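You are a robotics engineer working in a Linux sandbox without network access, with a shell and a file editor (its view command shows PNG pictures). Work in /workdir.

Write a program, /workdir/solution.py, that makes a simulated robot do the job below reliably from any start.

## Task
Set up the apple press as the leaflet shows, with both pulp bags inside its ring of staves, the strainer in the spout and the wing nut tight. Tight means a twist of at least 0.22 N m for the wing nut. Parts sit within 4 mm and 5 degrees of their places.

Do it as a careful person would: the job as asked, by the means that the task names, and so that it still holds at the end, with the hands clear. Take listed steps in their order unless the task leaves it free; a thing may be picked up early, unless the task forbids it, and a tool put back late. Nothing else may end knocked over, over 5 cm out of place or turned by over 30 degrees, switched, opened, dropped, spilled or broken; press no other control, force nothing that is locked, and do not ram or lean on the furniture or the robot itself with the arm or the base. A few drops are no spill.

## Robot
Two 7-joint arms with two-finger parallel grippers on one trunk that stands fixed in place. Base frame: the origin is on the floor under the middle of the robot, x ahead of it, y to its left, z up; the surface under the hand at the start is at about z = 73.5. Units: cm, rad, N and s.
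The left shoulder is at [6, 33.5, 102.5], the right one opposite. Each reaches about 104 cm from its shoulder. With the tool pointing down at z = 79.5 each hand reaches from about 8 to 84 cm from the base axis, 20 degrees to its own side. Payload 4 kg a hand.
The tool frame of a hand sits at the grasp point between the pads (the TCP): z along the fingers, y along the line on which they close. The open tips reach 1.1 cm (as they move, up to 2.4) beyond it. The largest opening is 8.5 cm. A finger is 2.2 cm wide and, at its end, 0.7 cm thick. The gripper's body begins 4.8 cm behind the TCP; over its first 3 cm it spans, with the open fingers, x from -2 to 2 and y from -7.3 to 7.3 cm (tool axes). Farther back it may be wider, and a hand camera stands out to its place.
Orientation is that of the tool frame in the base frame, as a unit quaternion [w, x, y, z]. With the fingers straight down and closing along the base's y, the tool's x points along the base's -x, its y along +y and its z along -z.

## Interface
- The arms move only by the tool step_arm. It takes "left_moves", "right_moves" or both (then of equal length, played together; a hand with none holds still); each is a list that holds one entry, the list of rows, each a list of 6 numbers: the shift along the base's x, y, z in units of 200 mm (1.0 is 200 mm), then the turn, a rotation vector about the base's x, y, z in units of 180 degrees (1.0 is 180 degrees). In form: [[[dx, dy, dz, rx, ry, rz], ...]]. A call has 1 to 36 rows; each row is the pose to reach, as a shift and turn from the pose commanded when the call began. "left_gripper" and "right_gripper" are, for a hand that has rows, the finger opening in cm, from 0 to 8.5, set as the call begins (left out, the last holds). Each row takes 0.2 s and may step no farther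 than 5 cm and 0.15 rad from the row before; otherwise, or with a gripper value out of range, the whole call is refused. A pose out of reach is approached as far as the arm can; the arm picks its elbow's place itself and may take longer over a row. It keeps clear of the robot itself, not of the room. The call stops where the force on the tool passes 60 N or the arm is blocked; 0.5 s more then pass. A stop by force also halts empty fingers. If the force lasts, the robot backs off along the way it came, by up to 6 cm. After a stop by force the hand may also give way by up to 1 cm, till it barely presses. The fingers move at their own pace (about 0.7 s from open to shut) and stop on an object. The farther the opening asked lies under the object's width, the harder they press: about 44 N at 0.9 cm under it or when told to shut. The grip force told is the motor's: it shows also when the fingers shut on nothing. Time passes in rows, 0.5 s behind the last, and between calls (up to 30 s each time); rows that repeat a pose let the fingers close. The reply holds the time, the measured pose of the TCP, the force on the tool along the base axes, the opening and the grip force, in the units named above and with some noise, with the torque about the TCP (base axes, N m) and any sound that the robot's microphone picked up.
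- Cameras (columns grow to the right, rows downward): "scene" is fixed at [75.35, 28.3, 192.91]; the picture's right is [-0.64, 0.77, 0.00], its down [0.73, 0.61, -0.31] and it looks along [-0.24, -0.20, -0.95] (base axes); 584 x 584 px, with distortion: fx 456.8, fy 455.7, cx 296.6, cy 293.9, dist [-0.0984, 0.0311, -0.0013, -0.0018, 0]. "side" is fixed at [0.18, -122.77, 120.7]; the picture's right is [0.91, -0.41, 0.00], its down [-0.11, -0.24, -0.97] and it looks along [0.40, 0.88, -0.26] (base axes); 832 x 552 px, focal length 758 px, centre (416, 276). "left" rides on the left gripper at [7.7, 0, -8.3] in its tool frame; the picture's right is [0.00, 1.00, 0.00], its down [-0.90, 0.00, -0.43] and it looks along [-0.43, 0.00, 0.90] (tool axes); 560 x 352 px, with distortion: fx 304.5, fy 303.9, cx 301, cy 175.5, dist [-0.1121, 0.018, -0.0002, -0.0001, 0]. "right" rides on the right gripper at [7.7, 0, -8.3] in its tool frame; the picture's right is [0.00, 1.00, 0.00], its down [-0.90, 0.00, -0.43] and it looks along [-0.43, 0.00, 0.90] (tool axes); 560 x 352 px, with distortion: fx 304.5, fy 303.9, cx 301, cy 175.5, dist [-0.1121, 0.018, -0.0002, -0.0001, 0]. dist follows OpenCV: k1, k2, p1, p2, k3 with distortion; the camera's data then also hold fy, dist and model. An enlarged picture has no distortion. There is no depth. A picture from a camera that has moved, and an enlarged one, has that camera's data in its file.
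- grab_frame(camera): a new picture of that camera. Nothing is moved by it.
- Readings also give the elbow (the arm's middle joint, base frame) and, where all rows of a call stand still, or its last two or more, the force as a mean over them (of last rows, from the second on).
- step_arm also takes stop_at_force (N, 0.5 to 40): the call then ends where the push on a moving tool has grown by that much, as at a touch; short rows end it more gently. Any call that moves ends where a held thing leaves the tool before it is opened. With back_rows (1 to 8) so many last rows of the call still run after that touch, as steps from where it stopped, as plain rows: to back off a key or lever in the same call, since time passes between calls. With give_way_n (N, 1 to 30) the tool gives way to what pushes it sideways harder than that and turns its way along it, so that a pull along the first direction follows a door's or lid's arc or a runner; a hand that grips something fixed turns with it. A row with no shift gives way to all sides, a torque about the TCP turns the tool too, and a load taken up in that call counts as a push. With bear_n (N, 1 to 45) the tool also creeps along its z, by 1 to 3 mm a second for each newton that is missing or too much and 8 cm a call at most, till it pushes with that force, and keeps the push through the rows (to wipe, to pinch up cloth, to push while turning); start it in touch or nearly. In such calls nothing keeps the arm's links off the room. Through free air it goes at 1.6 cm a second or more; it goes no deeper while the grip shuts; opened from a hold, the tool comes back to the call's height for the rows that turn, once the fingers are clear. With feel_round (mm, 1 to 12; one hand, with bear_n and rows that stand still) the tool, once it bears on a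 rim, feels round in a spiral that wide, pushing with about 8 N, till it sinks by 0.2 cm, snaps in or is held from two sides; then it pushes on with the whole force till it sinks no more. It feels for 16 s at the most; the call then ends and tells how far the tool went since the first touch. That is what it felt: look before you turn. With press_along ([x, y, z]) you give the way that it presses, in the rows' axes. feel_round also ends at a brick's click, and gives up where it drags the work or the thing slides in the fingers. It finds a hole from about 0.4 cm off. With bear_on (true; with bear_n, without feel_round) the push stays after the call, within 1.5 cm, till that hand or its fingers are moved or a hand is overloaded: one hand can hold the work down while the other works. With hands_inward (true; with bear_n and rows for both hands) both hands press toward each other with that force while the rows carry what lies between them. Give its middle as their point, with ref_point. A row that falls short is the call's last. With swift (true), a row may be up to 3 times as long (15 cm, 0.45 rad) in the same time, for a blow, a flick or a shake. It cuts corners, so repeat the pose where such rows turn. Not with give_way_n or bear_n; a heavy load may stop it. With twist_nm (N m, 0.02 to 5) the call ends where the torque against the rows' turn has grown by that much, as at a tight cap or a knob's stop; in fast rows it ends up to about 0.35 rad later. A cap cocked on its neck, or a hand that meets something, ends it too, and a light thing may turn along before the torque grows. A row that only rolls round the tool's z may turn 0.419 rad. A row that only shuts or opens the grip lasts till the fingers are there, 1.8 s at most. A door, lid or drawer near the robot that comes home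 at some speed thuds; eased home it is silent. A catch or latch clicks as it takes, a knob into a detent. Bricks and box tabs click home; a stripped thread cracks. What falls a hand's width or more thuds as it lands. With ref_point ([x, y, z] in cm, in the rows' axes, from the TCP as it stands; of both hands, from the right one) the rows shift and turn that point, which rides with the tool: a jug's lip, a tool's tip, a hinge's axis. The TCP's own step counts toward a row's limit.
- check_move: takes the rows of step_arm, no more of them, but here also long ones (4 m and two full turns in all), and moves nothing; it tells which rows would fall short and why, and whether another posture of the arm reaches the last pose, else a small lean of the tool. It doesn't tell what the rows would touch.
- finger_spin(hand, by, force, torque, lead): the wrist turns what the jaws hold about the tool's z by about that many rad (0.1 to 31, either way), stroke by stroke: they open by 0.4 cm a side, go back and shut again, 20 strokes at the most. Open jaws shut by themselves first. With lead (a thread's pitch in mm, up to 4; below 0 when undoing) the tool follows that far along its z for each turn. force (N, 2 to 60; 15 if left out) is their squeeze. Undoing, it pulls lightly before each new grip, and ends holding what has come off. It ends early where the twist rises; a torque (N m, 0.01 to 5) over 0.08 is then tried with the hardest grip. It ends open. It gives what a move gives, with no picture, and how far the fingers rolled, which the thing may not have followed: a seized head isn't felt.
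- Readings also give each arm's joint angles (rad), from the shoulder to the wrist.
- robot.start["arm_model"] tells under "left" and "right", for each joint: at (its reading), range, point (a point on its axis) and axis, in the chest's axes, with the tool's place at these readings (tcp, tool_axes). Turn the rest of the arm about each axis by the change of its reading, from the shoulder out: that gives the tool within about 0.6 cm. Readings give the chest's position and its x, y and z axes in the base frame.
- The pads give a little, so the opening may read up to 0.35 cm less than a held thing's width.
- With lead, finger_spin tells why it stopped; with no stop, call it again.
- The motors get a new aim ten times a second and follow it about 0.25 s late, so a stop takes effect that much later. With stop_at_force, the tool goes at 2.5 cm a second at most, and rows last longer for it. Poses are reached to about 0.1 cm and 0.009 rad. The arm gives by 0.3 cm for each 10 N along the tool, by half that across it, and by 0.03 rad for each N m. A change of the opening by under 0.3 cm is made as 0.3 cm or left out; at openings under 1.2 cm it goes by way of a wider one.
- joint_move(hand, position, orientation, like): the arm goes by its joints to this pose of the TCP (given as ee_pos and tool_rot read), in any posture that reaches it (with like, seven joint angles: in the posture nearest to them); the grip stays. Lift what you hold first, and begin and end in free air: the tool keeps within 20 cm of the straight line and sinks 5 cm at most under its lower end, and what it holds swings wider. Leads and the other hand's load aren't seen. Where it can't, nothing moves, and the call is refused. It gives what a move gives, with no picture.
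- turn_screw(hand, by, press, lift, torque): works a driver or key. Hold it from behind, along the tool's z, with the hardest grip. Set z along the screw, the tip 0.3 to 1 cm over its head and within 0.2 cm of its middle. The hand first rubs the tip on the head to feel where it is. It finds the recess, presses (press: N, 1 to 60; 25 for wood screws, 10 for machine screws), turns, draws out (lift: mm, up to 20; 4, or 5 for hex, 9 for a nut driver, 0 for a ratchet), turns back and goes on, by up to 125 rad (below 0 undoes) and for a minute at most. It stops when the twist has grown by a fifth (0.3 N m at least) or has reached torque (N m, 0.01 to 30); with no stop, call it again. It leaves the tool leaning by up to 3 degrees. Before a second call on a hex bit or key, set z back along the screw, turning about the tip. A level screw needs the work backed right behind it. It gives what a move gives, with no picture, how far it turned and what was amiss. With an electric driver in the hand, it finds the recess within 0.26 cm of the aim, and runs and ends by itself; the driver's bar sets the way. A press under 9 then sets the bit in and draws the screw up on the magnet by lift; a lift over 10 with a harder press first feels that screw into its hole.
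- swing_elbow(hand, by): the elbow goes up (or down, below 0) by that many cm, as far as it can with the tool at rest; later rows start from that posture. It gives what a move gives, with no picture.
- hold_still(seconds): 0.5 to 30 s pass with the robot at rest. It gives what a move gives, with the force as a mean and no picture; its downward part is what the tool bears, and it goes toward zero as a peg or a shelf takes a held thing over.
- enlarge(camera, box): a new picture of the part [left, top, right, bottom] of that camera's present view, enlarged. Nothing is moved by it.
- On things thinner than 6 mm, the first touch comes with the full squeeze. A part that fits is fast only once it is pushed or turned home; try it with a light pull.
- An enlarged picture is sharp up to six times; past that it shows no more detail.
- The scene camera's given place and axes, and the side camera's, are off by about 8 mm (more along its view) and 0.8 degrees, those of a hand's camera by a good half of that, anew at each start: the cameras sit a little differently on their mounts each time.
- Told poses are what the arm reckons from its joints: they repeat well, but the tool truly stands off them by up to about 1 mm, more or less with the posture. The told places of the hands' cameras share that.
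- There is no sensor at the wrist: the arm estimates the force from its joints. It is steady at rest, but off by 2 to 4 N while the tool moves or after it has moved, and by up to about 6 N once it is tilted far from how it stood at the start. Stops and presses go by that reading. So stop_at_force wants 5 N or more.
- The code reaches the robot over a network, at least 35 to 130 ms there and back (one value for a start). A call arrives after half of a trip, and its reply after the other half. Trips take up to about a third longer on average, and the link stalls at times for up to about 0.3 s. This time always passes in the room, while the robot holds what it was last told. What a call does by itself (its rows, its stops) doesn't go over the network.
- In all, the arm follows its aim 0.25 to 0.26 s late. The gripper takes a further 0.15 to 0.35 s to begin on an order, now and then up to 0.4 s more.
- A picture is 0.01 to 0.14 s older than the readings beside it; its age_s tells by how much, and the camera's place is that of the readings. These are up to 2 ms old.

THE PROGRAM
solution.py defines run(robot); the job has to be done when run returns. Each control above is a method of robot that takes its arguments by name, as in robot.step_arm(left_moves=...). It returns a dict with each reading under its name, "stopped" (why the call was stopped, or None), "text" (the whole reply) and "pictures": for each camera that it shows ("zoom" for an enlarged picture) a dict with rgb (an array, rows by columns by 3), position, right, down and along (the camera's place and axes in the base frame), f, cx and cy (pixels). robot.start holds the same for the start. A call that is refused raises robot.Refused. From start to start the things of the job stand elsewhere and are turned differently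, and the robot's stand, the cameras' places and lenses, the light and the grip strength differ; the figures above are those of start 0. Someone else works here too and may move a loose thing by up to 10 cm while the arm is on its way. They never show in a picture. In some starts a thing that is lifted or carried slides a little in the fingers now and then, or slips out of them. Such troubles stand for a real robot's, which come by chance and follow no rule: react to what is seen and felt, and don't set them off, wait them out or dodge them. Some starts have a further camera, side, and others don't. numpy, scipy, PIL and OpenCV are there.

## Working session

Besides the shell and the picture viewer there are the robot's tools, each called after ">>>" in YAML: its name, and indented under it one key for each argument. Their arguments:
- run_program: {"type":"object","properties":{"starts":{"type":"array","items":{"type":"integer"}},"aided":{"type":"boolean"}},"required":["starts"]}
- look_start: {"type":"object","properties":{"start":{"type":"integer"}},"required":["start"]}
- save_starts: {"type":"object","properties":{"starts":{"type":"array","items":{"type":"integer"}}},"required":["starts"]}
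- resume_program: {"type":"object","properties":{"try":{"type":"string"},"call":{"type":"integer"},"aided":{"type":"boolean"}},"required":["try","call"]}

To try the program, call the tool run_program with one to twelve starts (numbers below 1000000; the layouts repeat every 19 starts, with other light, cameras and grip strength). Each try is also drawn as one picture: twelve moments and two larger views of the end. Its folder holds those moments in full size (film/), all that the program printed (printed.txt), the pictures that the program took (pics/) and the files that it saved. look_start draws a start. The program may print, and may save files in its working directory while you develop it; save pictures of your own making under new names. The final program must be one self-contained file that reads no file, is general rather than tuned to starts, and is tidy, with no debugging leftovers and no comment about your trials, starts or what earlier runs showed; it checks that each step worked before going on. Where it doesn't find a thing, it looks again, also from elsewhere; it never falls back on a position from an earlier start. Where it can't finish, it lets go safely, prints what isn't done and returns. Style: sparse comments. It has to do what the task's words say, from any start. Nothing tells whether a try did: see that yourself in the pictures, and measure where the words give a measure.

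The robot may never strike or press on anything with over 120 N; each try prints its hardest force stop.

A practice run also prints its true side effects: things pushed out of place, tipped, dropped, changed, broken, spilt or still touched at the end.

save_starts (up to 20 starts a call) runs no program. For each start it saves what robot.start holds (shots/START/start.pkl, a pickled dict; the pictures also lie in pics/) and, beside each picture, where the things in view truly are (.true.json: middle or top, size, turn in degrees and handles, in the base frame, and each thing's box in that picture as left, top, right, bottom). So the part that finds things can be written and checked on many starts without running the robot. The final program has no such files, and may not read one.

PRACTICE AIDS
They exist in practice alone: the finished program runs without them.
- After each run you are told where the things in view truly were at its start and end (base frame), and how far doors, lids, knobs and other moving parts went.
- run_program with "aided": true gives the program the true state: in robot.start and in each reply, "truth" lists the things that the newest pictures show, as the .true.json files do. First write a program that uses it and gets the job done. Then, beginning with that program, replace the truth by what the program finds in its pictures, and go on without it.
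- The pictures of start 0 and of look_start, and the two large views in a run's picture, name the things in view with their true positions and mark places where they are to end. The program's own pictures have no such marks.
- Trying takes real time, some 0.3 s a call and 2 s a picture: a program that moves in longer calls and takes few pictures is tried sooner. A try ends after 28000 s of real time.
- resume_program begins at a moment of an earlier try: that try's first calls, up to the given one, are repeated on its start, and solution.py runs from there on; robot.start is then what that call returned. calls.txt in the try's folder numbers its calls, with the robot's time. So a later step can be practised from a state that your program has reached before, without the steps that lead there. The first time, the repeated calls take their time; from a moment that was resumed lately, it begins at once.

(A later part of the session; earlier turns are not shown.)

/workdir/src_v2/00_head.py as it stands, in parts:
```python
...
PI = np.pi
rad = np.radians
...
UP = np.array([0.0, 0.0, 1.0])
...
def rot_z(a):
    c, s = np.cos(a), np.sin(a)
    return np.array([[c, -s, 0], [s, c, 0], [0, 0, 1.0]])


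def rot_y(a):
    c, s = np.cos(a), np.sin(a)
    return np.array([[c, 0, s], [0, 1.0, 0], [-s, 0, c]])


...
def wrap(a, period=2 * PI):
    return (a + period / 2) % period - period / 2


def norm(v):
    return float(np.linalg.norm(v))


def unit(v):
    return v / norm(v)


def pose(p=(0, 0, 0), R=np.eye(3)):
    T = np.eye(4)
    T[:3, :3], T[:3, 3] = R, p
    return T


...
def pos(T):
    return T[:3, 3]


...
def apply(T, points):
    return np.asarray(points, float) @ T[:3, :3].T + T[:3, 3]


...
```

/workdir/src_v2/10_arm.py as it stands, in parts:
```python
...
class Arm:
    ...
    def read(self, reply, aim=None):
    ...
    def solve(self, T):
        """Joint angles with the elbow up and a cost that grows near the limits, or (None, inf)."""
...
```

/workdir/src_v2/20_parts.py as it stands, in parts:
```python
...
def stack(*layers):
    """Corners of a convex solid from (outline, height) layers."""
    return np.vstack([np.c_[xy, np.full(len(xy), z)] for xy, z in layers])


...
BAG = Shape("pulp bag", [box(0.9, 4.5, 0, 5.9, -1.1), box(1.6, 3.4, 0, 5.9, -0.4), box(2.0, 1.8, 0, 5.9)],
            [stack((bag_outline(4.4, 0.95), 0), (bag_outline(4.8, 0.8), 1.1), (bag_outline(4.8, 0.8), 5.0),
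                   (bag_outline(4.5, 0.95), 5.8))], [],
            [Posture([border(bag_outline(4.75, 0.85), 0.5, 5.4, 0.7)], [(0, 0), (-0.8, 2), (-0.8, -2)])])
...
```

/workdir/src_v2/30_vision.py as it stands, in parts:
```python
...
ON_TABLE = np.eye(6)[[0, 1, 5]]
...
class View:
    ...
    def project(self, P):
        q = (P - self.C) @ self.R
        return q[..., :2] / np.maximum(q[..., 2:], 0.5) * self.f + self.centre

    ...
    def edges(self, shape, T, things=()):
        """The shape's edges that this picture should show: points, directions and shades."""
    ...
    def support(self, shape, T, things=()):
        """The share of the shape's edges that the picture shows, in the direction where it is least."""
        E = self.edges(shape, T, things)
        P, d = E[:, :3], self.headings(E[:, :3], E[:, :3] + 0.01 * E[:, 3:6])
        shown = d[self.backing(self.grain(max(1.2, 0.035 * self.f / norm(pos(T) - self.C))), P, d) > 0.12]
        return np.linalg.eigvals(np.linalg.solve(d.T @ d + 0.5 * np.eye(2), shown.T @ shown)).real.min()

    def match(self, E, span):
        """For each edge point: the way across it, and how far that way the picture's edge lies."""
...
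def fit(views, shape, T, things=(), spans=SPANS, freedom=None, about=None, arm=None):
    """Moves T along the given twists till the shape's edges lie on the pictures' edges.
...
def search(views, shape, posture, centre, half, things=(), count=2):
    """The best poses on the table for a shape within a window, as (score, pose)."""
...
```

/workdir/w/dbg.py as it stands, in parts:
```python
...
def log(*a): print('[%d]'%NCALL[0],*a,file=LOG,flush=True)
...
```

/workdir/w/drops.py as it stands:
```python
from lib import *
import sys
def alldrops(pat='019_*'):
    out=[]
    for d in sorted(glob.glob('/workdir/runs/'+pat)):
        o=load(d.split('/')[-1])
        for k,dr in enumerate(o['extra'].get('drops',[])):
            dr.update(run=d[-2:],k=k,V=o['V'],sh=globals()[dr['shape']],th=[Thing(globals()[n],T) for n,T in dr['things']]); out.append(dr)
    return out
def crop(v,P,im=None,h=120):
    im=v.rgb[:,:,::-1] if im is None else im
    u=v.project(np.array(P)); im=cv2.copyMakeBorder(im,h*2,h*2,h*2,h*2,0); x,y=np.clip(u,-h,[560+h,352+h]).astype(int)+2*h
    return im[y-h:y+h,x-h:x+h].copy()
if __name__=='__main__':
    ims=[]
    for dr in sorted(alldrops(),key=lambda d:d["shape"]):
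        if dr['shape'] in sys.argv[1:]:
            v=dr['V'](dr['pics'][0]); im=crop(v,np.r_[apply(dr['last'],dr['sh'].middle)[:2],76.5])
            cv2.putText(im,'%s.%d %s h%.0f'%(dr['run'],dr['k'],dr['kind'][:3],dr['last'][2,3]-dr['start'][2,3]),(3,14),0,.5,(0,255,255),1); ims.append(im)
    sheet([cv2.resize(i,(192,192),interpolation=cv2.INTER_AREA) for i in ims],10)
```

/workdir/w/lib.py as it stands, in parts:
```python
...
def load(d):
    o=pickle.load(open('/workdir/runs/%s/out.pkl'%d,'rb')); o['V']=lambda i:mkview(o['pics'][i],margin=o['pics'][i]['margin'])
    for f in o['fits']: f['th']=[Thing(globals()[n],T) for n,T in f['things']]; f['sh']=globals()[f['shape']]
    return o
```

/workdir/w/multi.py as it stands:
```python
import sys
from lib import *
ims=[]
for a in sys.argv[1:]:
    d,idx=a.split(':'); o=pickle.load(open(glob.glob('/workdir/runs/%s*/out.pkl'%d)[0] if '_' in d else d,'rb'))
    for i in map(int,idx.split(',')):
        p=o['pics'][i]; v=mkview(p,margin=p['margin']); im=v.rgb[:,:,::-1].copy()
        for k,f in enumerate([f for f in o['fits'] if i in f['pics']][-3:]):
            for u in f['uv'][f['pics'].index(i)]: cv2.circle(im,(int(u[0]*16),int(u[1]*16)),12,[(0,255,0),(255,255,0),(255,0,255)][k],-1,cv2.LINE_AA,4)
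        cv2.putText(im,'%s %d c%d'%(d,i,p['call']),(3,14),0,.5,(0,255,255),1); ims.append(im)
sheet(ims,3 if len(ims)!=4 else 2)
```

View /workdir/w/a.png

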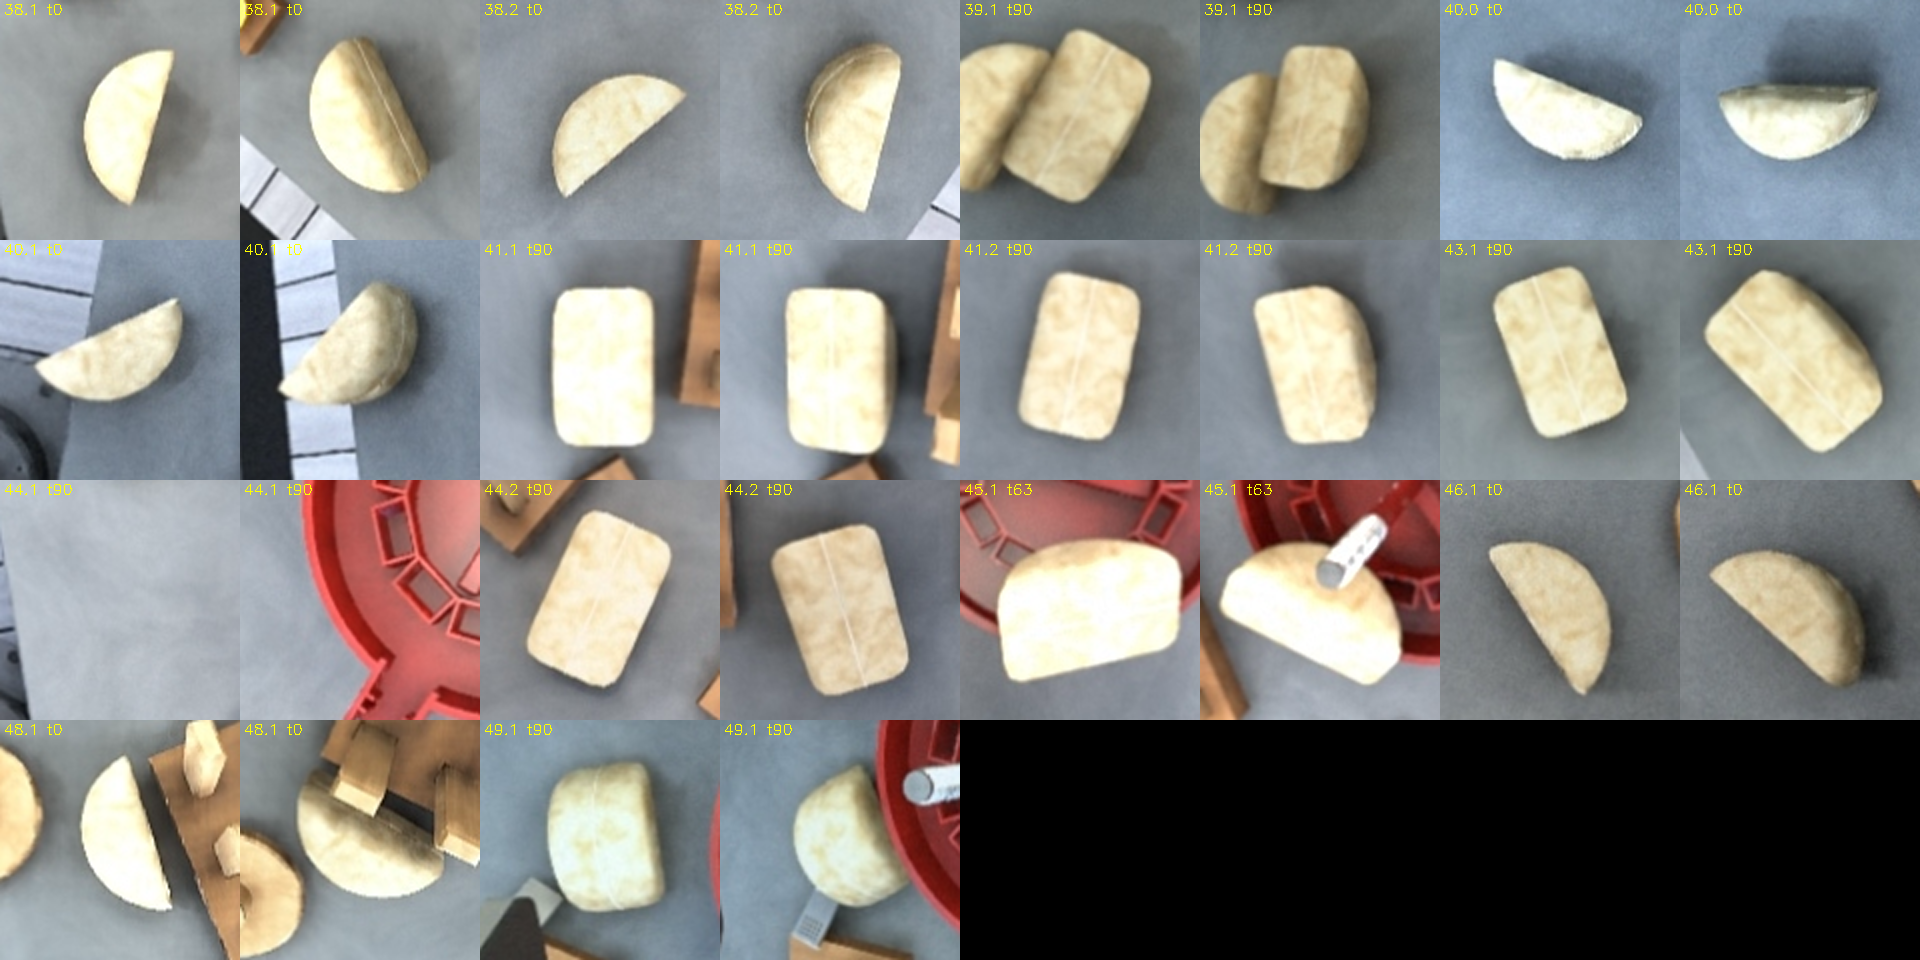

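```bash
cd /workdir/w && cat > k5.py <<'E'
from drops import *
import copy
def mk(p):
    r0,x0,a,r1,x1,r2,x2=p
    s=copy.copy(BAG)
    def ol(r,x):
        a=np.linspace(-1,1,25)*np.arccos(x/r); return r*np.c_[np.cos(a),np.sin(a)]-[2.8,0]
    s.solids=[stack((ol(r0,x0),0),(ol(r1,x1),a),(ol(r2,x2),2.2),(ol(r2,x2),3.8),(ol(r1,x1),6-a),(ol(r0,x0),6))]; return s
data=[]
for dr in alldrops():
    if dr['shape']=='BAG':
        tr=[t for t in dr['truth'] if 'bag' in t['name']]; P=apply(dr['last'],dr['sh'].middle)
        t=min(tr,key=lambda t:norm(np.array(t['centre'][:2])-P[:2]))
        if t['centre'][2]<70 or t['tilt'] not in(0,90): continue
        vs=[dr['V'](i) for i in dr['pics']]
        cands=[]
        for a in rad(np.arange(0,360,5)):
            for R in ([np.eye(3)] if t['tilt']==0 else [rot_y(PI/2),rot_y(-PI/2)]):
                R=rot_z(a)@R; T=pose(np.array(t['centre'])-R@[0,0,3],R)
                if abs(wrap(a-rad(t['yaw']),PI/2))<.06: cands.append((sum(v.support(BAG,T) for v in vs),T))
        T=max(cands,key=lambda c:c[0])[1]
        data.append([vs,T,dr['th'],t])
p=np.array([4.45,.95,.8,4.78,.8,4.85,.8])
for it in range(5):
    sh=mk(p); J=[];e=[]
    for d in data:
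        vs,T,th,t=d
        T=d[1]=fit(vs,sh,T,th,(.4,.3,.2),np.eye(6) if t['tilt'] else ON_TABLE)
        if it==4: print(t['tilt'],apply(T,[0,0,3])-t['centre'],np.round([v.support(sh,T,th) for v in vs],2))
        for v in vs:
            E=v.edges(sh,T,th)
            if not len(E): continue
            m,off,ok=v.match(E,.25); m=m[ok]; off=off[ok]; P=E[ok,:3]
            sg=np.sign(((P-apply(T,[0,0,3]))*m).sum(1)); n=m*sg[:,None]; off=off*sg
            h=lambda q:(apply(T,mk(q).solids[0])@n.T).max(0)
            J.append(np.array([(h(p+.02*k)-h(p))/.02 for k in np.eye(7)]).T); e.append(off)
    J=np.vstack(J); e=np.concatenate(e); w=1/(1+(e/.1)**2)**2
    p=p+np.linalg.solve(J.T@(J*w[:,None])+1*np.eye(7),J.T@(w*e)); print(p,np.median(abs(e)),len(e))
E
python k5.py
```

```text
[4.419 0.996 0.83  4.778 0.786 4.862 0.795] 0.0492311747213009 1654
[4.397 1.029 0.865 4.778 0.773 4.869 0.797] 0.04259895100745588 1676
[4.379 1.048 0.88  4.778 0.762 4.872 0.804] 0.037850634193995376 1687
[4.363 1.059 0.882 4.778 0.757 4.875 0.814] 0.03403627339315046 1684
0 [-0.094  0.014  0.   ] [0.94 0.81 0.92 0.96]
0 [-0.041 -0.047  0.   ] [0.94 0.95 0.96 0.94]
90 [-0.019  0.226 -0.035] [0.97 0.89 0.96 0.91]
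0 [-0.083  0.029  0.   ] [0.85 0.84 0.88 0.95]
0 [-0.034  0.048  0.   ] [0.94 0.87 0.88 0.87]
90 [-0.107 -0.03  -0.083] [0.97 0.97 0.97 0.96]
90 [ 0.036 -0.03  -0.132] [0.97 0.97 0.96 0.97]
90 [ 0.103 -0.087 -0.061] [0.97 0.97 0.96 0.97]
90 [ 0.082  0.014 -0.161] [0.97 0.97 0.97 0.97]
0 [ 0.02  -0.025  0.   ] [0.95 0.95 0.96 0.96]
0 [-0.075  0.139  0.   ] [0.94 0.86 0.94 0.96]
90 [-0.002 -0.096 -0.115] [0.92 0.89 0.97 0.91]
[4.35  1.069 0.884 4.779 0.755 4.876 0.817] 0.03516192667469593 1683
```

```bash
cd /workdir && for s in strainer washer "pulp bag" hoop plate block "wing nut"; do echo "== $s"; for d in runs/018_*; do echo -n "${d#runs/018_start}: "; grep "PLACED $s" $d/log.txt | sed 's/.*short \([-0-9.]*\).*/\1/' | tr '\n' ' '; echo -n " | "; done; echo; done; echo == stave; for d in runs/018_*; do echo -n "${d#runs/018_start}: "; grep "PLACED stave" $d/log.txt | sed 's/.*short \([-0-9.]*\).*/\1/' | tr '\n' ' '; echo; done; grep -h "HOLD strainer\|PLACED strainer\|PLAN strainer" runs/018_start{20,29,30,22,23}/log.txt
```

```text
== strainer
0: -0.01  | 20: 1.83 0.14  | 21: 2.05 0.13  | 22: -0.02  | 23: 0.01  | 24:  | 25: -0.01  | 26: -0.03  | 27: 0.00  | 28: -0.03  | 29: -0.26  | 30: 1.16 1.42 1.45 1.26 1.08 1.10  | 
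== washer
0: 1.18 -0.11  | 20: -0.20  | 21: 1.30 1.39 1.41 -0.16  | 22: -0.17  | 23: 1.34 1.10 1.59 0.78 0.76 1.43  | 24: -0.12  | 25: -0.05  | 26:  | 27: -0.16  | 28:  | 29: -0.08  | 30:  | 
== pulp bag
0: -0.00 -0.03  | 20: 0.01 0.05  | 21: 0.03 1.04 0.96  | 22: 0.01 -0.00  | 23: 0.24 0.03  | 24: 0.00 -0.04  | 25: 0.01 0.03  | 26: -0.03 0.01  | 27: 0.02 0.03  | 28: -0.02  | 29: 0.01 -0.01  | 30:  | 
== hoop
0: 0.06  | 20: 0.03  | 21: 0.12  | 22: 0.03  | 23: 0.03  | 24: 0.07  | 25: 0.01  | 26:  | 27: 0.03  | 28:  | 29: 0.06  | 30:  | 
== plate
0: 0.28  | 20: -0.01  | 21: -0.04  | 22: -0.03  | 23: -0.02  | 24: -0.04  | 25: 0.02  | 26:  | 27: -0.03  | 28:  | 29: -0.01  | 30:  | 
== block
0: -0.04  | 20: 0.00  | 21: 0.01  | 22: 0.02  | 23: -0.00  | 24: 0.00  | 25: -0.03  | 26:  | 27: 0.00  | 28:  | 29: -0.02  | 30:  | 
== wing nut
0:  | 20: 0.08  | 21: 0.08  | 22: 0.13  | 23:  | 24: 0.11  | 25: 0.06  | 26:  | 27: 0.03  | 28:  | 29:  | 30:  | 
== stave
0: 0.00 -0.05 -0.03 0.02 0.02 0.10 0.00 0.01 0.01 0.00 -0.02 
20: -0.01 0.04 -0.03 -0.01 -0.04 -0.02 -0.04 -0.00 0.01 0.05 0.01 0.02 
21: 0.02 0.25 0.00 -0.02 -0.00 -0.03 -0.04 0.32 -0.04 0.00 -0.03 
22: 0.02 -0.02 -0.00 -0.03 -0.02 0.00 0.02 0.00 -0.02 -0.01 -0.01 0.00 
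23: -0.00 -0.01 -0.02 -0.05 0.11 0.02 -0.01 0.00 0.00 0.01 0.34 0.00 
24: -0.03 -0.08 -0.01 0.02 0.02 0.01 0.31 0.06 -0.01 -0.01 -0.02 -0.01 
25: 0.00 0.00 -0.09 0.02 -0.28 0.03 0.03 2.33 2.31 1.77 -0.26 -0.02 -0.00 0.03 0.02 
26: 
27: 0.01 -0.02 0.01 0.00 0.00 0.00 -0.01 -0.02 -0.03 -0.00 0.00 -0.02 
28: 
29: -0.00 -0.02 0.01 -0.01 -0.02 0.03 0.02 0.04 0.00 -0.00 0.01 0.01 
30: 
[65] PLAN strainer left 0.7 (36.93 34.24 78.90 y-78.2 t0.0) (44.78 8.06 83.50 y91.0 t0.0)
[77] HOLD strainer pic 29 [0.86 0.86 0.37] (x-0.21 z0.24 p-1.2) (x-0.89 z1.49 p-12.9) 
[79] PLACED strainer short 1.83 aside [0.02 0.06 0.  ]
[81] HOLD strainer pic 30 [0.8  0.8  0.86] (x-0.24 z0.27 p-3.0) (x-0.56 z0.92 p-4.3) ADOPTED
[86] PLACED strainer short 0.14 aside [0.02 0.08 0.  ]
[64] PLAN strainer left 0.9 (35.77 35.53 78.90 y-85.5 t0.0) (40.19 10.98 83.50 y84.2 t0.0)
[76] HOLD strainer pic 29 [0.4  0.41 0.8 ] (x-0.43 z0.59 p-0.3) (x-1.18 z1.94 p-7.9) ADOPTED
[78] PLACED strainer short -0.26 aside [ 0. -0.  0.]
[66] PLAN strainer left 1.7 (46.12 28.06 78.79 y-93.1 t20.0) (73.86 9.64 83.39 y91.8 t20.0)
[78] HOLD strainer pic 29 [0.4 0.8 0.8] (x-0.57 z0.78 p-7.7) (x-0.98 z1.58 p-14.4) ADOPTED
[80] PLACED strainer short 1.16 aside [0. 0. 0.]
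[82] HOLD strainer pic 30 [0.77 0.78 0.37] (x0.16 z-0.26 p2.6) (x-0.56 z0.90 p-18.3) ADOPTED
[85] PLACED strainer short 1.42 aside [0.06 0.03 0.  ]
[87] HOLD strainer pic 31 [0.58 0.58 0.36] (x-0.07 z0.11 p-1.5) (x-0.79 z1.37 p-19.8) 
[90] PLACED strainer short 1.45 aside [0.06 0.05 0.  ]
[92] HOLD strainer pic 32 [0.86 0.86 0.37] (x-0.07 z0.20 p1.2) (x-0.88 z1.56 p-20.2) ADOPTED
[96] PLACED strainer short 1.26 aside [0.07 0.06 0.  ]
[98] HOLD strainer pic 33 [0.77 0.82 0.36] (x-0.10 z0.22 p-0.0) (x-0.81 z1.41 p-17.6) ADOPTED
[102] PLACED strainer short 1.08 aside [0.08 0.04 0.  ]
[104] HOLD strainer pic 34 [0.8  0.8  0.37] (x0.02 z0.02 p1.4) (x-0.74 z1.23 p-19.7) ADOPTED
[109] PLACED strainer short 1.10 aside [0.06 0.07 0.  ]
[66] PLAN strainer left 0.3 (43.06 35.96 78.90 y-128.1 t0.0) (44.53 11.29 83.50 y86.1 t0.0)
[75] PLAN strainer left 0.0 (43.07 35.98 78.90 y-128.1 t0.0) (44.53 11.29 83.50 y86.1 t0.0)
[83] PLAN strainer left 0.0 (43.05 35.96 78.90 y-128.1 t0.0) (44.53 11.29 83.50 y86.1 t0.0)
[93] HOLD strainer pic 35 [0.86 0.86 0.8 ] (x0.07 z-0.39 p-4.6) (x0.04 z-0.38 p-7.9) 
[96] PLACED strainer short -0.02 aside [0.01 0.05 0.  ]
[65] PLAN strainer left 0.1 (42.65 34.56 78.90 y-99.7 t0.0) (39.19 12.67 83.50 y89.1 t0.0)
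[75] PLAN strainer left 0.1 (42.64 34.56 78.90 y-99.7 t0.0) (39.19 12.67 83.50 y89.1 t0.0)
[83] PLAN strainer left 0.1 (42.65 34.57 78.90 y-99.6 t0.0) (39.19 12.67 83.50 y89.1 t0.0)
[94] HOLD strainer pic 35 [0.8  0.86 0.37] (x0.06 z-0.36 p-3.7) (x-0.14 z-0.16 p-15.1) 
[96] PLACED strainer short 0.01 aside [-0.03 -0.02  0.  ]
```

```bash
cd /workdir/w && python multi.py 018_start20:28,29,30,31 018_start30:28,29,30,31,32
```

```text
(no output)
```

View /workdir/w/a.png

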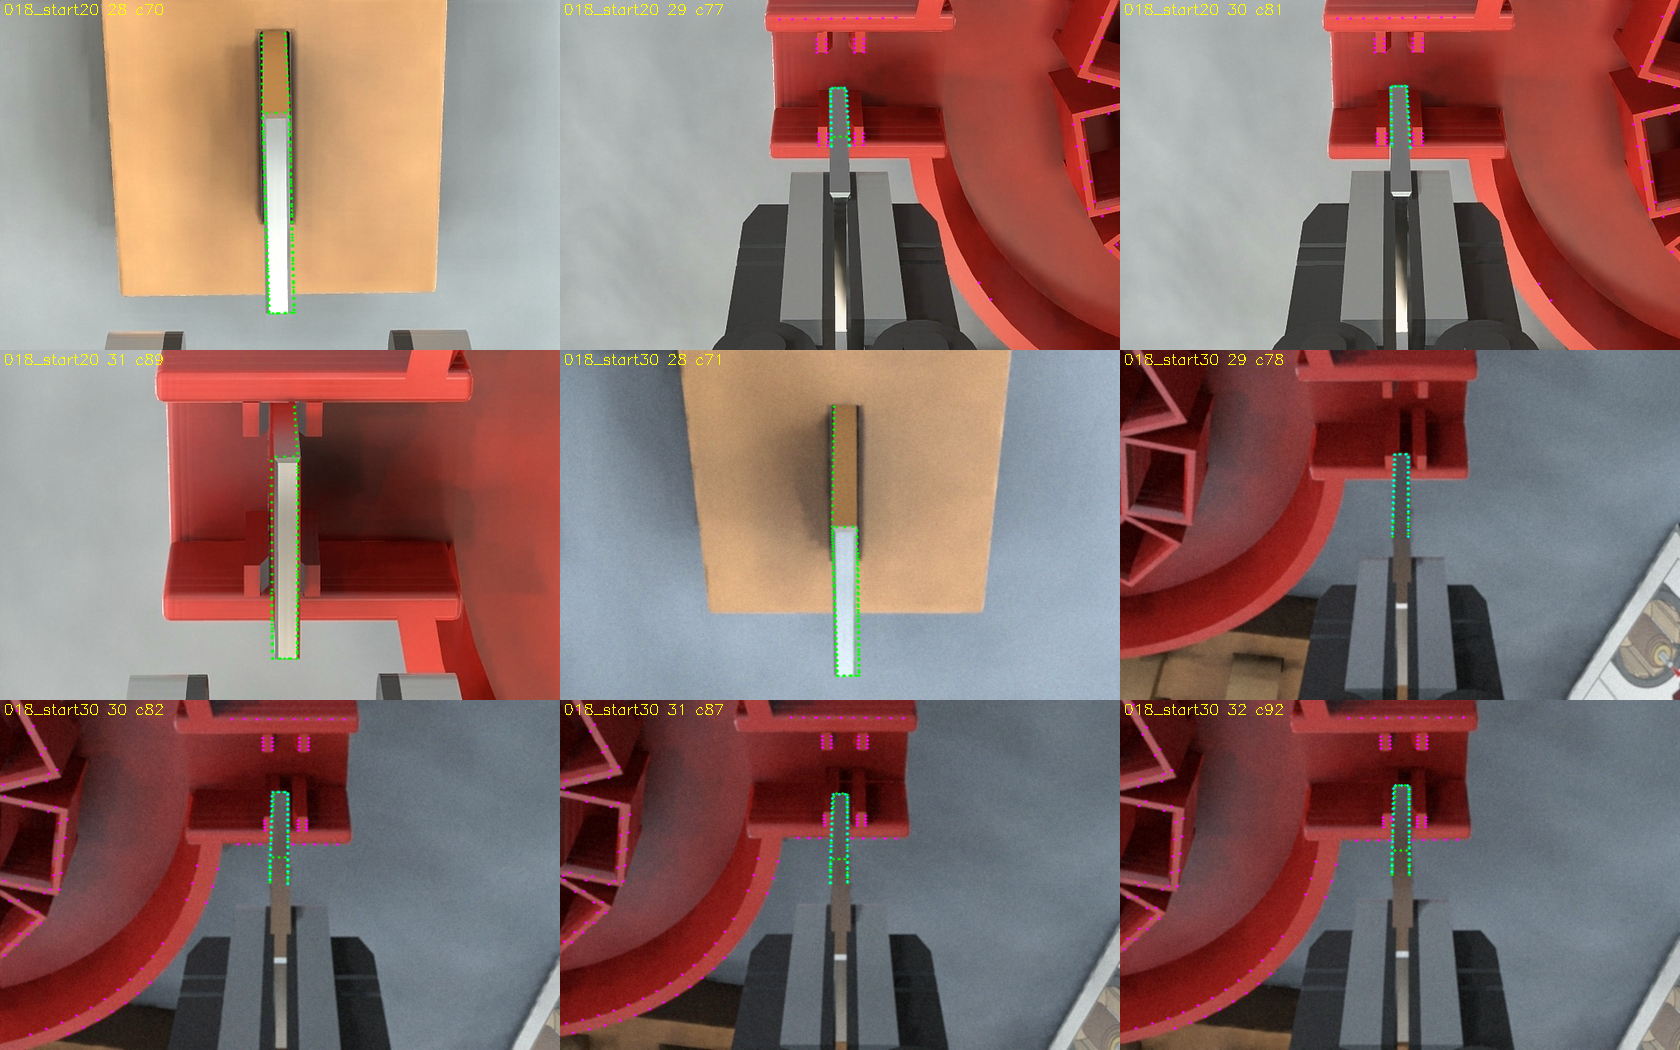

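```bash
cd /workdir && grep -h "washer" runs/018_start{21,23,20}/log.txt | grep -v search | cut -c1-170 | head -60
```

```text
[55] fit washer pics [22] (40.88 23.27 75.95 y87.5 t0.0) moved [-0.01 -0.01  0.  ] [0. 0. 0.] sup 0.99
[55] fit washer pics [22] (41.04 28.51 75.95 y-92.5 t0.0) moved [-0.07  0.04  0.  ] [0. 0. 0.] sup 0.10
[78] fit washer pics [30] (40.87 23.31 75.95 y87.5 t0.0) moved [-0.01 -0.    0.  ] [0. 0. 0.] sup 0.99
[78] fit washer pics [30] (41.25 28.69 75.95 y-92.5 t0.0) moved [0.14 0.18 0.  ] [0. 0. 0.] sup 0.07
[415] PLAN washer right 1.9 (40.88 23.31 78.14 y-77.5 t0.0) (54.26 4.62 93.94 y-7.1 t0.0)
[420] fit washer pics [92] (40.78 23.28 75.95 y102.5 t0.0) moved [-0.1  -0.03  0.  ] [0. 0. 0.] sup 0.99
[427] fit washer pics [93] (54.10 4.66 94.63 y173.0 t1.6) moved [ 0.15 -0.02  0.19] [-0.31 -2.55 -0.01] sup 0.98
[427] fit washer pics [93] (54.26 4.64 94.74 y173.0 t1.1) moved [ 0. -0.  0.] [0.13 1.04 0.  ] sup 0.98
[427] HOLD washer pic 93 [0.98 0.98 0.98] (x0.00 z-0.00 p-1.1) (x-0.16 z0.11 p1.6) 
[429] PLACED washer short 1.30 aside [0. 0. 0.]
[431] fit washer pics [94] (54.12 4.59 94.65 y173.0 t1.1) moved [ 0.05 -0.01  0.09] [-0.26 -2.09 -0.01] sup 0.97
[431] fit washer pics [94] (54.15 4.59 94.69 y173.0 t1.5) moved [-0.08  0.01 -0.02] [-0.18 -1.47 -0.01] sup 0.97
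[431] HOLD washer pic 94 [0.98 0.97 0.97] (x-0.08 z0.02 p1.5) (x-0.12 z0.06 p1.1) 
[433] PLACED washer short 1.39 aside [0. 0. 0.]
[435] fit washer pics [95] (54.17 4.60 94.52 y173.0 t0.5) moved [ 0.01 -0.    0.05] [-0.14 -1.15  0.  ] sup 0.96
[435] fit washer pics [95] (54.20 4.60 94.56 y173.0 t0.9) moved [-0.12  0.01 -0.06] [-0.06 -0.5   0.  ] sup 0.96
[435] HOLD washer pic 95 [0.98 0.96 0.96] (x-0.12 z0.06 p0.5) (x-0.15 z0.10 p0.2) 
[439] PLACED washer short 1.41 aside [0. 0. 0.]
[441] fit washer pics [96] (54.38 4.60 94.72 y173.0 t1.5) moved [ 0.06 -0.01  0.09] [-0.2  -1.64  0.  ] sup 0.95
[441] fit washer pics [96] (54.39 4.60 94.69 y173.0 t3.8) moved [-0.11  0.01 -0.09] [ 0.45  3.7  -0.  ] sup 0.97
[441] HOLD washer pic 96 [0.97 0.97 0.95] (x-0.11 z0.09 p-3.7) (x-0.12 z0.06 p-1.3) 
[443] PLACED washer short -0.16 aside [0. 0. 0.]
[446] fit washer pics [97] (54.08 4.63 91.75 y172.9 t0.0) moved [-0.18  0.01  0.  ] [0. 0. 0.] sup 0.78
[57] fit washer pics [23] (41.77 29.43 75.95 y80.3 t0.0) moved [-0. -0.  0.] [0. 0. 0.] sup 0.99
[57] fit washer pics [23] (42.70 34.59 75.95 y-99.7 t0.0) moved [0.05 0.03 0.  ] [0. 0. 0.] sup 0.07
[75] fit washer pics [30] (41.77 29.43 75.95 y80.3 t0.0) moved [-0.   -0.01  0.  ] [0. 0. 0.] sup 0.99
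[75] fit washer pics [30] (42.89 34.61 75.95 y-99.7 t0.0) moved [0.24 0.05 0.  ] [0. 0. 0.] sup 0.02
[83] fit washer pics [33] (41.78 29.44 75.95 y80.4 t0.0) moved [-0. -0.  0.] [0. 0. 0.] sup 0.99
[83] fit washer pics [33] (42.77 34.83 75.95 y-99.6 t0.0) moved [0.12 0.26 0.  ] [0. 0. 0.] sup 0.02
[396] PLAN washer left 2.0 (41.78 29.44 78.14 y-99.6 t0.0) (51.19 12.47 93.94 y-0.9 t0.0)
[401] fit washer pics [88] (41.81 29.59 75.95 y80.4 t0.0) moved [0.03 0.15 0.  ] [0. 0. 0.] sup 0.96
[408] fit washer pics [89] (50.97 12.49 94.54 y179.0 t0.2) moved [-0.02  0.   -0.01] [-0.01 -0.4   0.  ] sup 0.95
[408] fit washer pics [89] (50.97 12.49 94.54 y179.0 t0.2) moved [-0.17  0.   -0.16] [-0.01 -0.4   0.  ] sup 0.95
[408] HOLD washer pic 89 [0.97 0.95 0.95] (x-0.17 z0.16 p0.4) (x-0.17 z0.16 p0.4) 
[410] PLACED washer short 1.34 aside [0. 0. 0.]
[412] fit washer pics [90] (51.03 12.41 94.64 y179.0 t2.3) moved [-0.1   0.   -0.09] [ 0.    0.07 -0.  ] sup 0.95
[412] fit washer pics [90] (51.04 12.41 94.64 y179.0 t2.3) moved [-0.12  0.   -0.09] [ 0.04  2.03 -0.  ] sup 0.95
[412] HOLD washer pic 90 [0.93 0.95 0.95] (x-0.12 z0.09 p-2.0) (x-0.12 z0.09 p-2.1) ADOPTED
[414] PLACED washer short 1.10 aside [0. 0. 0.]
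[416] fit washer pics [91] (51.42 12.49 95.15 y179.0 t23.9) moved [ 0.05 -0.    0.03] [0.09 5.05 0.  ] sup 0.95
[416] fit washer pics [91] (51.43 12.49 95.15 y179.0 t23.9) moved [ 0.25 -0.    0.42] [ 0.43 24.01  0.01] sup 0.95
[416] HOLD washer pic 91 [0.15 0.95 0.95] (x0.27 z-0.41 p-24.0) (x0.27 z-0.40 p-24.1) ADOPTED
[419] PLACED washer short 1.59 aside [0. 0. 0.]
[421] fit washer pics [92] (51.35 12.47 94.67 y179.2 t12.3) moved [-0.   -0.    0.12] [ 0.15 10.59  0.01] sup 0.99
[421] fit washer pics [92] (51.35 12.47 94.67 y179.2 t12.3) moved [-0.08  0.   -0.09] [ 0.18 12.61  0.02] sup 0.99
[421] HOLD washer pic 92 [0.99 0.99 0.99] (x-0.11 z0.05 p-12.6) (x-0.11 z0.05 p-12.6) ADOPTED
[426] PLACED washer short 0.78 aside [0. 0. 0.]
[428] fit washer pics [93] (50.97 12.46 94.69 y179.1 t0.6) moved [-0.01  0.   -0.02] [0.04 2.44 0.01] sup 0.99
[428] fit washer pics [93] (50.97 12.46 94.69 y179.1 t0.6) moved [ 0.   -0.   -0.01] [-0.01 -0.55 -0.  ] sup 0.99
[428] HOLD washer pic 93 [0.99 0.99 0.99] (x-0.00 z0.01 p0.6) (x-0.00 z0.01 p0.6) ADOPTED
[432] PLACED washer short 0.76 aside [0. 0. 0.]
[434] fit washer pics [94] (51.13 12.77 94.80 y178.7 t0.7) moved [-0.02  0.   -0.02] [0.12 5.65 0.02] sup 0.99
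[434] fit washer pics [94] (51.13 12.77 94.80 y178.7 t0.7) moved [-0.   -0.    0.01] [0.01 0.63 0.  ] sup 0.99
[434] HOLD washer pic 94 [0.99 0.99 0.99] (x0.00 z-0.01 p-0.6) (x0.00 z-0.01 p-0.6) 
[438] PLACED washer short 1.43 aside [0. 0. 0.]
<run_path>.Trouble: the washer does not go into its place
[56] fit washer pics [23] (38.00 29.13 75.95 y101.8 t0.0) moved [ 0.01 -0.01  0.  ] [0. 0. 0.] sup 0.99
[56] fit washer pics [23] (37.12 34.48 75.95 y-78.2 t0.0) moved [0.19 0.25 0.  ] [0. 0. 0.] sup 0.10
[381] PLAN washer left 2.4 (37.99 29.15 78.14 y-78.2 t0.0) (56.78 8.28 93.94 y1.0 t0.0)
[386] fit washer pics [83] (38.09 29.15 75.95 y101.8 t0.0) moved [0.1  0.01 0.  ] [0. 0. 0.] sup 0.99
```

```bash
cd /workdir/w && python multi.py 018_start21:92,93,97 018_start23:88,89,91 018_start20:83,84,85
```

```text
(no output)
```

View /workdir/w/a.png

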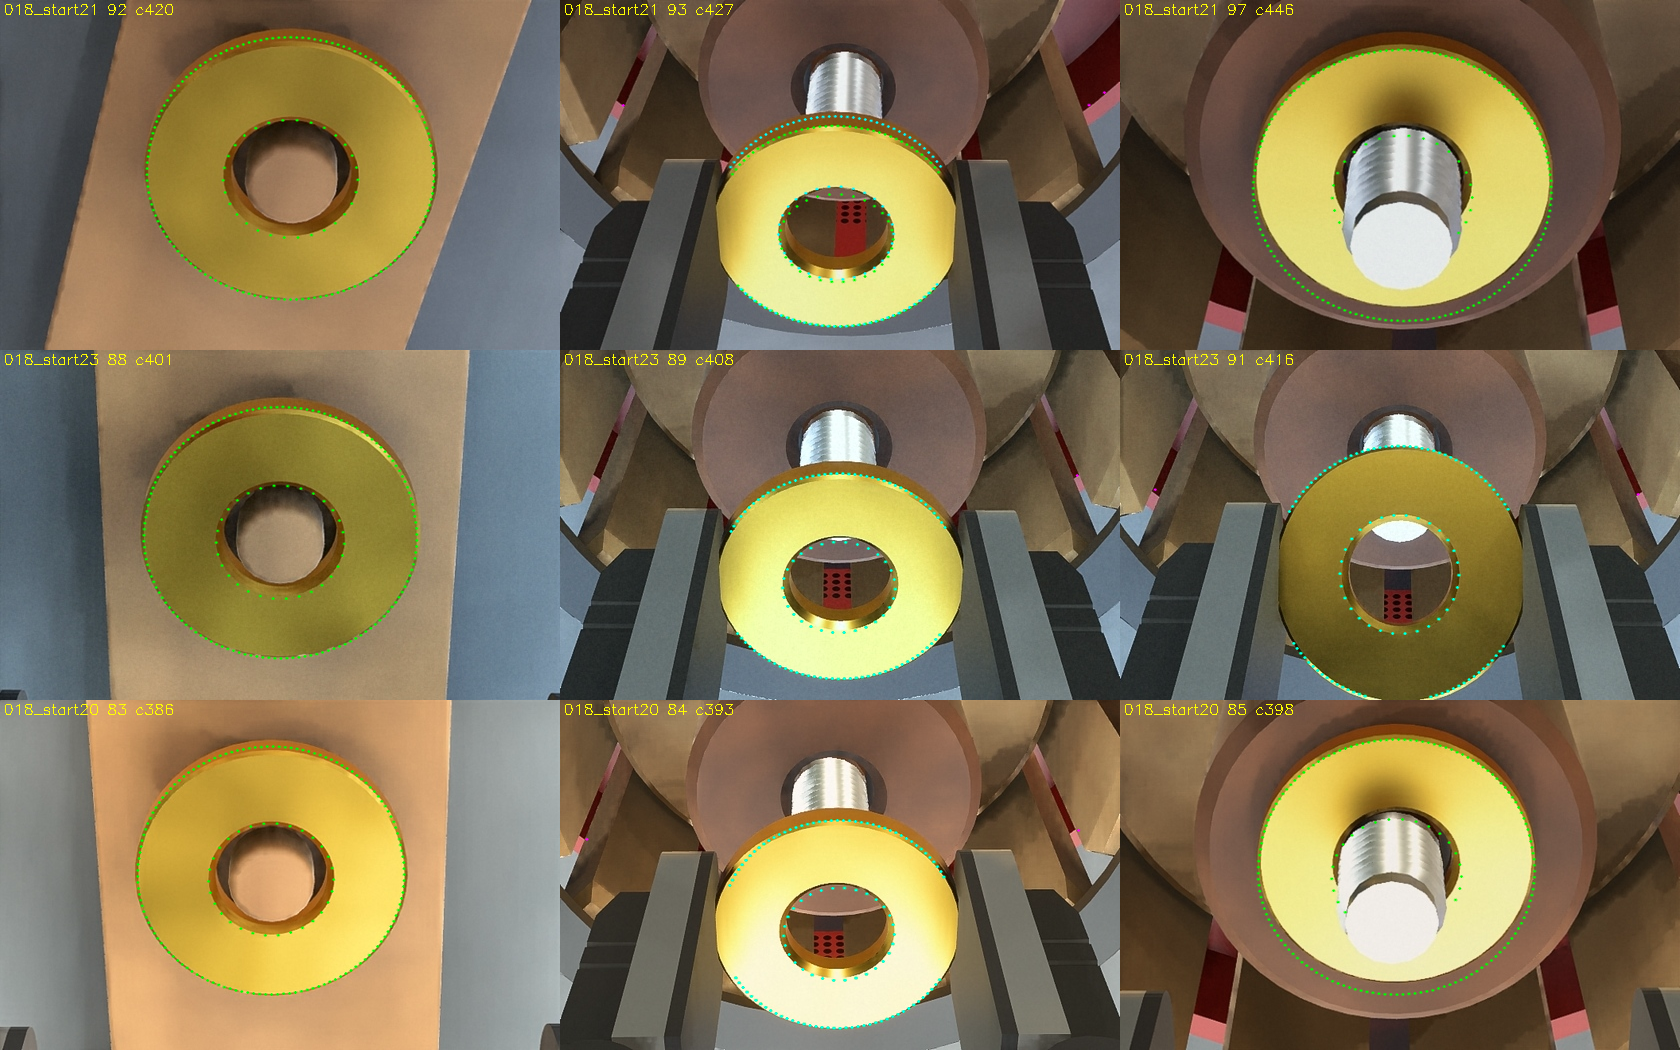

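```bash
cd /workdir/w && cat > k6.py <<'E'
from lib import *
# radial/height profile of the washer: for circles (r,z) score edge strength on near / far / side arcs
for run,top,hov in (('018_start20',23,83),('018_start23',23,88)):
    o=load(run); f=[f for f in o['fits'] if f['shape']=='WASHER' and top in f['pics']][0]; c=pos(f['T']); v=o['V'](hov); vt=o['V'](top)
    print(run,c,'top cam',vt.C-c,'hover cam',v.C-c)
    for name,vv in (('hover',v),('top',vt)):
      u=unit((vv.C-c)*[1,1,0]); w=np.cross(UP,u)
      for nm,d in (('along',u),('across',w)):
        t=np.arange(-2.2,2.2,.005); prof=0
        for s in (-.04,0,.04):
            P=c*[1,1,0]+[0,0,76.3]+t[:,None]*d+s*np.cross(UP,d); prof=prof+cv2.remap(vv.img,vv.project(P)[None].astype(np.float32),None,cv2.INTER_LINEAR)[0]/3
        g=np.linalg.norm(prof[4:]-prof[:-4],axis=1); t=t[2:-2]
        pk=[i for i in range(4,len(g)-4) if g[i]==g[i-4:i+5].max() and g[i]>5]
        print(name,nm,' '.join('%.2f(%d)'%(t[i],g[i]) for i in pk))
E
python k6.py
```

```text
018_start20 [37.999 29.132 75.95 ] top cam [-0.389  2.677 33.098] hover cam [ 1.722 -7.696 16.261]
hover along -1.54(65) -0.71(72) -0.65(12) -0.59(14) -0.53(99) 0.43(28) 0.63(7) 0.70(41) 0.76(60) 1.59(5) 1.65(50) 1.77(31) 2.00(5)
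hover across -1.97(74) -1.90(8) -1.52(96) -1.48(129) -0.65(133) -0.57(32) -0.54(61) -0.42(149) -0.37(20) 0.54(26) 0.60(63) 0.70(53) 0.74(38) 0.83(56) 1.66(36) 1.69(44) 2.12(61)
top along -1.64(9) -1.55(44) -0.74(59) -0.65(6) -0.60(11) -0.54(38) -0.48(38) 0.41(16) 0.51(28) 0.73(70) 1.57(50) 1.65(8) 1.97(5)
top across -2.15(36) -2.06(8) -1.64(14) -1.55(55) -0.73(51) -0.49(37) 0.50(59) 0.61(11) 0.73(62) 1.57(32) 1.65(6) 2.12(25) 2.13(25)
018_start23 [41.774 29.435 75.95 ] top cam [ 0.626  2.632 32.604] hover cam [-1.273 -7.814 15.687]
hover along -1.70(42) -0.79(17) -0.72(40) -0.68(82) -0.63(6) 0.30(24) 0.42(9) 0.49(8) 0.54(11) 0.59(31) 0.64(59) 1.47(26) 1.53(40) 1.66(38) 1.78(7) 1.87(11) 1.93(10) 1.99(5)
hover across -2.03(62) -1.60(19) -1.56(41) -0.73(57) -0.63(70) -0.50(150) -0.42(13) 0.44(26) 0.51(59) 0.65(48) 0.74(30) 1.58(39) 1.62(50) 2.05(57)
top along -1.65(10) -1.56(44) -0.73(68) -0.65(7) -0.51(38) 0.47(23) 0.73(69) 1.56(28)
top across -2.13(23) -1.56(57) -0.73(65) -0.50(31) 0.49(52) 0.73(64) 1.57(34) 1.65(7) 1.86(5) 2.04(6) 2.12(35)
```

```bash
cd /workdir && python - <<'E'
import glob,re,collections,numpy as np
np.set_printoptions(precision=2,suppress=True,linewidth=200)
S=collections.defaultdict(list)
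for f in sorted(glob.glob('runs/018_*/log.txt')):
    L=open(f).read().split('\n')
    for i,l in enumerate(L):
        if 'MARK' in l and 'fit' in L[i-1]:
            m=re.search(r'fit (.*) pics.*moved \[(.*?)\] \[(.*?)\] sup (.*)',L[i-1])
            d=np.array(m[2].split(),float); r=np.array(m[3].split(),float)
            S[m[1]].append((np.linalg.norm(d),abs(r[2]),float(m[4])))
for k,v in S.items():
    v=np.array(v); print(k,len(v))
    for j in range(3): print('   ',np.sort(v[:,j])[::-1 if j<2 else 1][:12])
E
sed -n '/PLAN pulp/,/MARK/p' runs/018_start21/log.txt | cut -c1-200 | tail -32
```

```text
hoop 21
    [0.21 0.16 0.13 0.13 0.11 0.1  0.09 0.09 0.09 0.08 0.08 0.07]
    [1.06 1.   0.84 0.81 0.74 0.67 0.66 0.53 0.5  0.5  0.5  0.38]
    [0.7  0.78 0.78 0.78 0.79 0.81 0.86 0.87 0.89 0.91 0.92 0.93]
strainer 10
    [0.47 0.2  0.11 0.1  0.07 0.06 0.06 0.05 0.04 0.03]
    [1.16 0.96 0.91 0.82 0.78 0.7  0.4  0.29 0.21 0.2 ]
    [0.48 0.48 0.48 0.48 0.48 0.52 0.57 0.57 0.57 0.76]
pulp bag 21
    [0.33 0.24 0.18 0.18 0.18 0.17 0.17 0.16 0.16 0.14 0.14 0.12]
    [6.09 4.71 3.49 3.07 1.54 1.37 1.02 0.98 0.96 0.88 0.6  0.56]
    [0.53 0.72 0.85 0.86 0.93 0.93 0.94 0.94 0.94 0.95 0.95 0.95]
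stave 106
    [0.27 0.26 0.25 0.24 0.23 0.22 0.22 0.21 0.2  0.2  0.2  0.18]
    [1.47 1.35 1.29 1.25 1.16 1.14 1.12 1.12 1.11 1.09 1.07 1.03]
    [0.6  0.61 0.62 0.65 0.66 0.68 0.68 0.68 0.69 0.7  0.7  0.72]
plate 9
    [0.13 0.09 0.08 0.08 0.08 0.06 0.06 0.05 0.05]
    [0. 0. 0. 0. 0. 0. 0. 0. 0.]
    [0.77 0.78 0.79 0.83 0.84 0.86 0.88 0.91 0.94]
block 9
    [0.07 0.07 0.06 0.05 0.04 0.02 0.02 0.01 0.01]
    [0. 0. 0. 0. 0. 0. 0. 0. 0.]
    [0.7  0.81 0.82 0.83 0.85 0.89 0.93 0.96 0.97]
washer 8
    [0.21 0.2  0.18 0.11 0.11 0.06 0.05 0.04]
    [0. 0. 0. 0. 0. 0. 0. 0.]
    [0.56 0.57 0.78 0.81 0.94 0.98 0.98 0.98]
wing nut 6
    [0.17 0.1  0.09 0.07 0.06 0.  ]
    [0.67 0.63 0.6  0.42 0.17 0.1 ]
    [0.94 0.96 0.96 0.96 0.96 0.96]
[125]   step l 5  t289 [51.23  2.31 99.81] g 5.64 F [1.  0.2 0. ] M [ 0.    0.13 -0.15]  
[126]   join l   t300 [33.2  37.27 99.82] g 5.64 F [0.9 1.3 0.6] M [-0.08  0.03 -0.05]  
[127]   step l 13  t303 [33.2  37.25 84.82] g 5.64 F [0.1 1.1 0.3] M [-0.32  0.05 -0.22]  
[128] fit pulp bag pics [39] (30.91 35.78 73.50 y-59.1 t0.0) moved [ 0.06 -0.03  0.  ] [ 0.    0.   -0.03] sup 0.93
[129]   step l 4 {'stop_at_force': 9} t306 [33.27 37.19 79.85] g 5.64 F [ 0.7  0.1 -0.3] M [ 0.03  0.03 -0.17]  
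[130]   step l 2 {'left_gripper': 2.4} t307 [33.28 37.2  79.87] g 3.96 F [-0.3  1.3  0.3] M [ 0.06 -0.04 -0.07]  
[131]   step l 6  t309 [33.24 37.18 84.83] g 3.96 F [ 0.9  1.6 -2. ] M [-0.14  0.    0.14]  
[132]   step l 10  t312 [ 33.27  37.18 105.9 ] g 3.96 F [ 0.2  1.5 -2.3] M [-0.1  -0.04 -0.17]  
[133]   join l   t323 [ 51.85   7.73 105.84] g 3.83 F [ 1.   0.  -2.4] M [ 0.1   0.17 -0.16]  
[134]   step l 3  t324 [ 51.81   7.71 100.88] g 3.83 F [ 1.1 -0.1 -1.6] M [-0.02  0.39 -0.09]  
[135] fit pulp bag pics [40] (55.99 7.21 95.25 y82.8 t23.4) moved [ 0.23 -0.03 -0.08] [-0.8  -6.38 -0.02] sup 0.47
[135] fit pulp bag pics [40] (54.49 7.40 94.46 y82.8 t0.3) moved [-0.06  0.01 -0.05] [-0.04 -0.32 -0.  ] sup 0.62
[135] HOLD pulp bag pic 40 [0.6  0.62 0.47] (x-0.07 z0.02 p0.3) (x1.62 z-0.20 p23.4) 
[135] fit pan pics [40] (54.39 4.72 73.50 y172.9 t0.0) moved [0.13 0.09 0.  ] [0. 0. 0.] sup 0.72
[136]   step l 8 {'stop_at_force': 9} t331 [51.99  7.83 87.66] g 3.76 F [ 1.  -1.6 -2.2] M [0.2  0.19 0.08]  
[137]   step l 3 {'stop_at_force': 13} t333 [51.96  7.87 85.89] g 3.76 F [ 0.7  1.  -1.3] M [-0.16  0.15 -0.06] stopped in row 2 (left hand): the force on the tool changed by as much as was asked; the
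[137] PLACED pulp bag short 1.04 aside [0.13 0.09 0.  ]
[138]   step l 14  t336 [ 51.98   7.84 100.88] g 3.76 F [ 0.1 -0.3 -2.1] M [ 0.13  0.   -0.15]  
[139] fit pulp bag pics [41] (55.21 7.42 94.54 y82.9 t5.3) moved [ 0.08 -0.01 -0.01] [-0.13 -1.05  0.  ] sup 0.64
[139] fit pulp bag pics [41] (55.16 7.43 94.52 y82.9 t4.6) moved [ 0.42 -0.05 -0.  ] [-0.54 -4.33  0.01] sup 0.61
[139] HOLD pulp bag pic 41 [0.54 0.61 0.64] (x0.39 z0.15 p4.4) (x0.45 z0.15 p5.1) ADOPTED
[139] fit pan pics [41] (54.37 4.72 73.50 y172.9 t0.0) moved [0.11 0.1  0.  ] [0. 0. 0.] sup 0.77
[140]   step l 8 {'stop_at_force': 9} t343 [52.03  7.84 87.9 ] g 3.76 F [ 0.4  0.5 -2.8] M [-0.05 -0.08 -0.12]  
[141]   step l 2  t344 [52.04  7.83 87.93] g 3.76 F [ 0.3  0.6 -2.8] M [-0.08 -0.1  -0.11]  
[142]   step l 2  t345 [52.09  7.81 87.89] g 3.76 F [ 0.   0.4 -2.3] M [-0.11  0.08 -0.12]  
[143]   step l 2  t346 [52.09  7.81 87.89] g 3.76 F [ 0.   0.4 -2.4] M [-0.13  0.08 -0.13]  
[144]   step l 3 {'stop_at_force': 13} t348 [52.03  7.81 86.03] g 3.76 F [-0.4 -0.8 -1.4] M [ 0.14  0.17 -0.03] stopped in row 2 (left hand): the force on the tool changed by as much as was asked; the
[144] PLACED pulp bag short 0.96 aside [0.11 0.1  0.  ]
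[145]   step l 2 {'left_gripper': 4.25} t349 [52.08  7.81 86.08] g 4.22 F [0.6 0.7 0.7] M [-0.13  0.15 -0.2 ]  
[146]   step l 6  t351 [52.06  7.8  91.1 ] g 4.29 F [ 1.3 -0.5 -0.1] M [-0.04  0.25 -0.21]  
[147] fit pulp bag pics [42] (54.91 7.54 78.50 y79.9 t0.0) moved [0.3  0.14 0.  ] [ 0.    0.   -3.07] sup 0.72
[147] MARK pulp147
```

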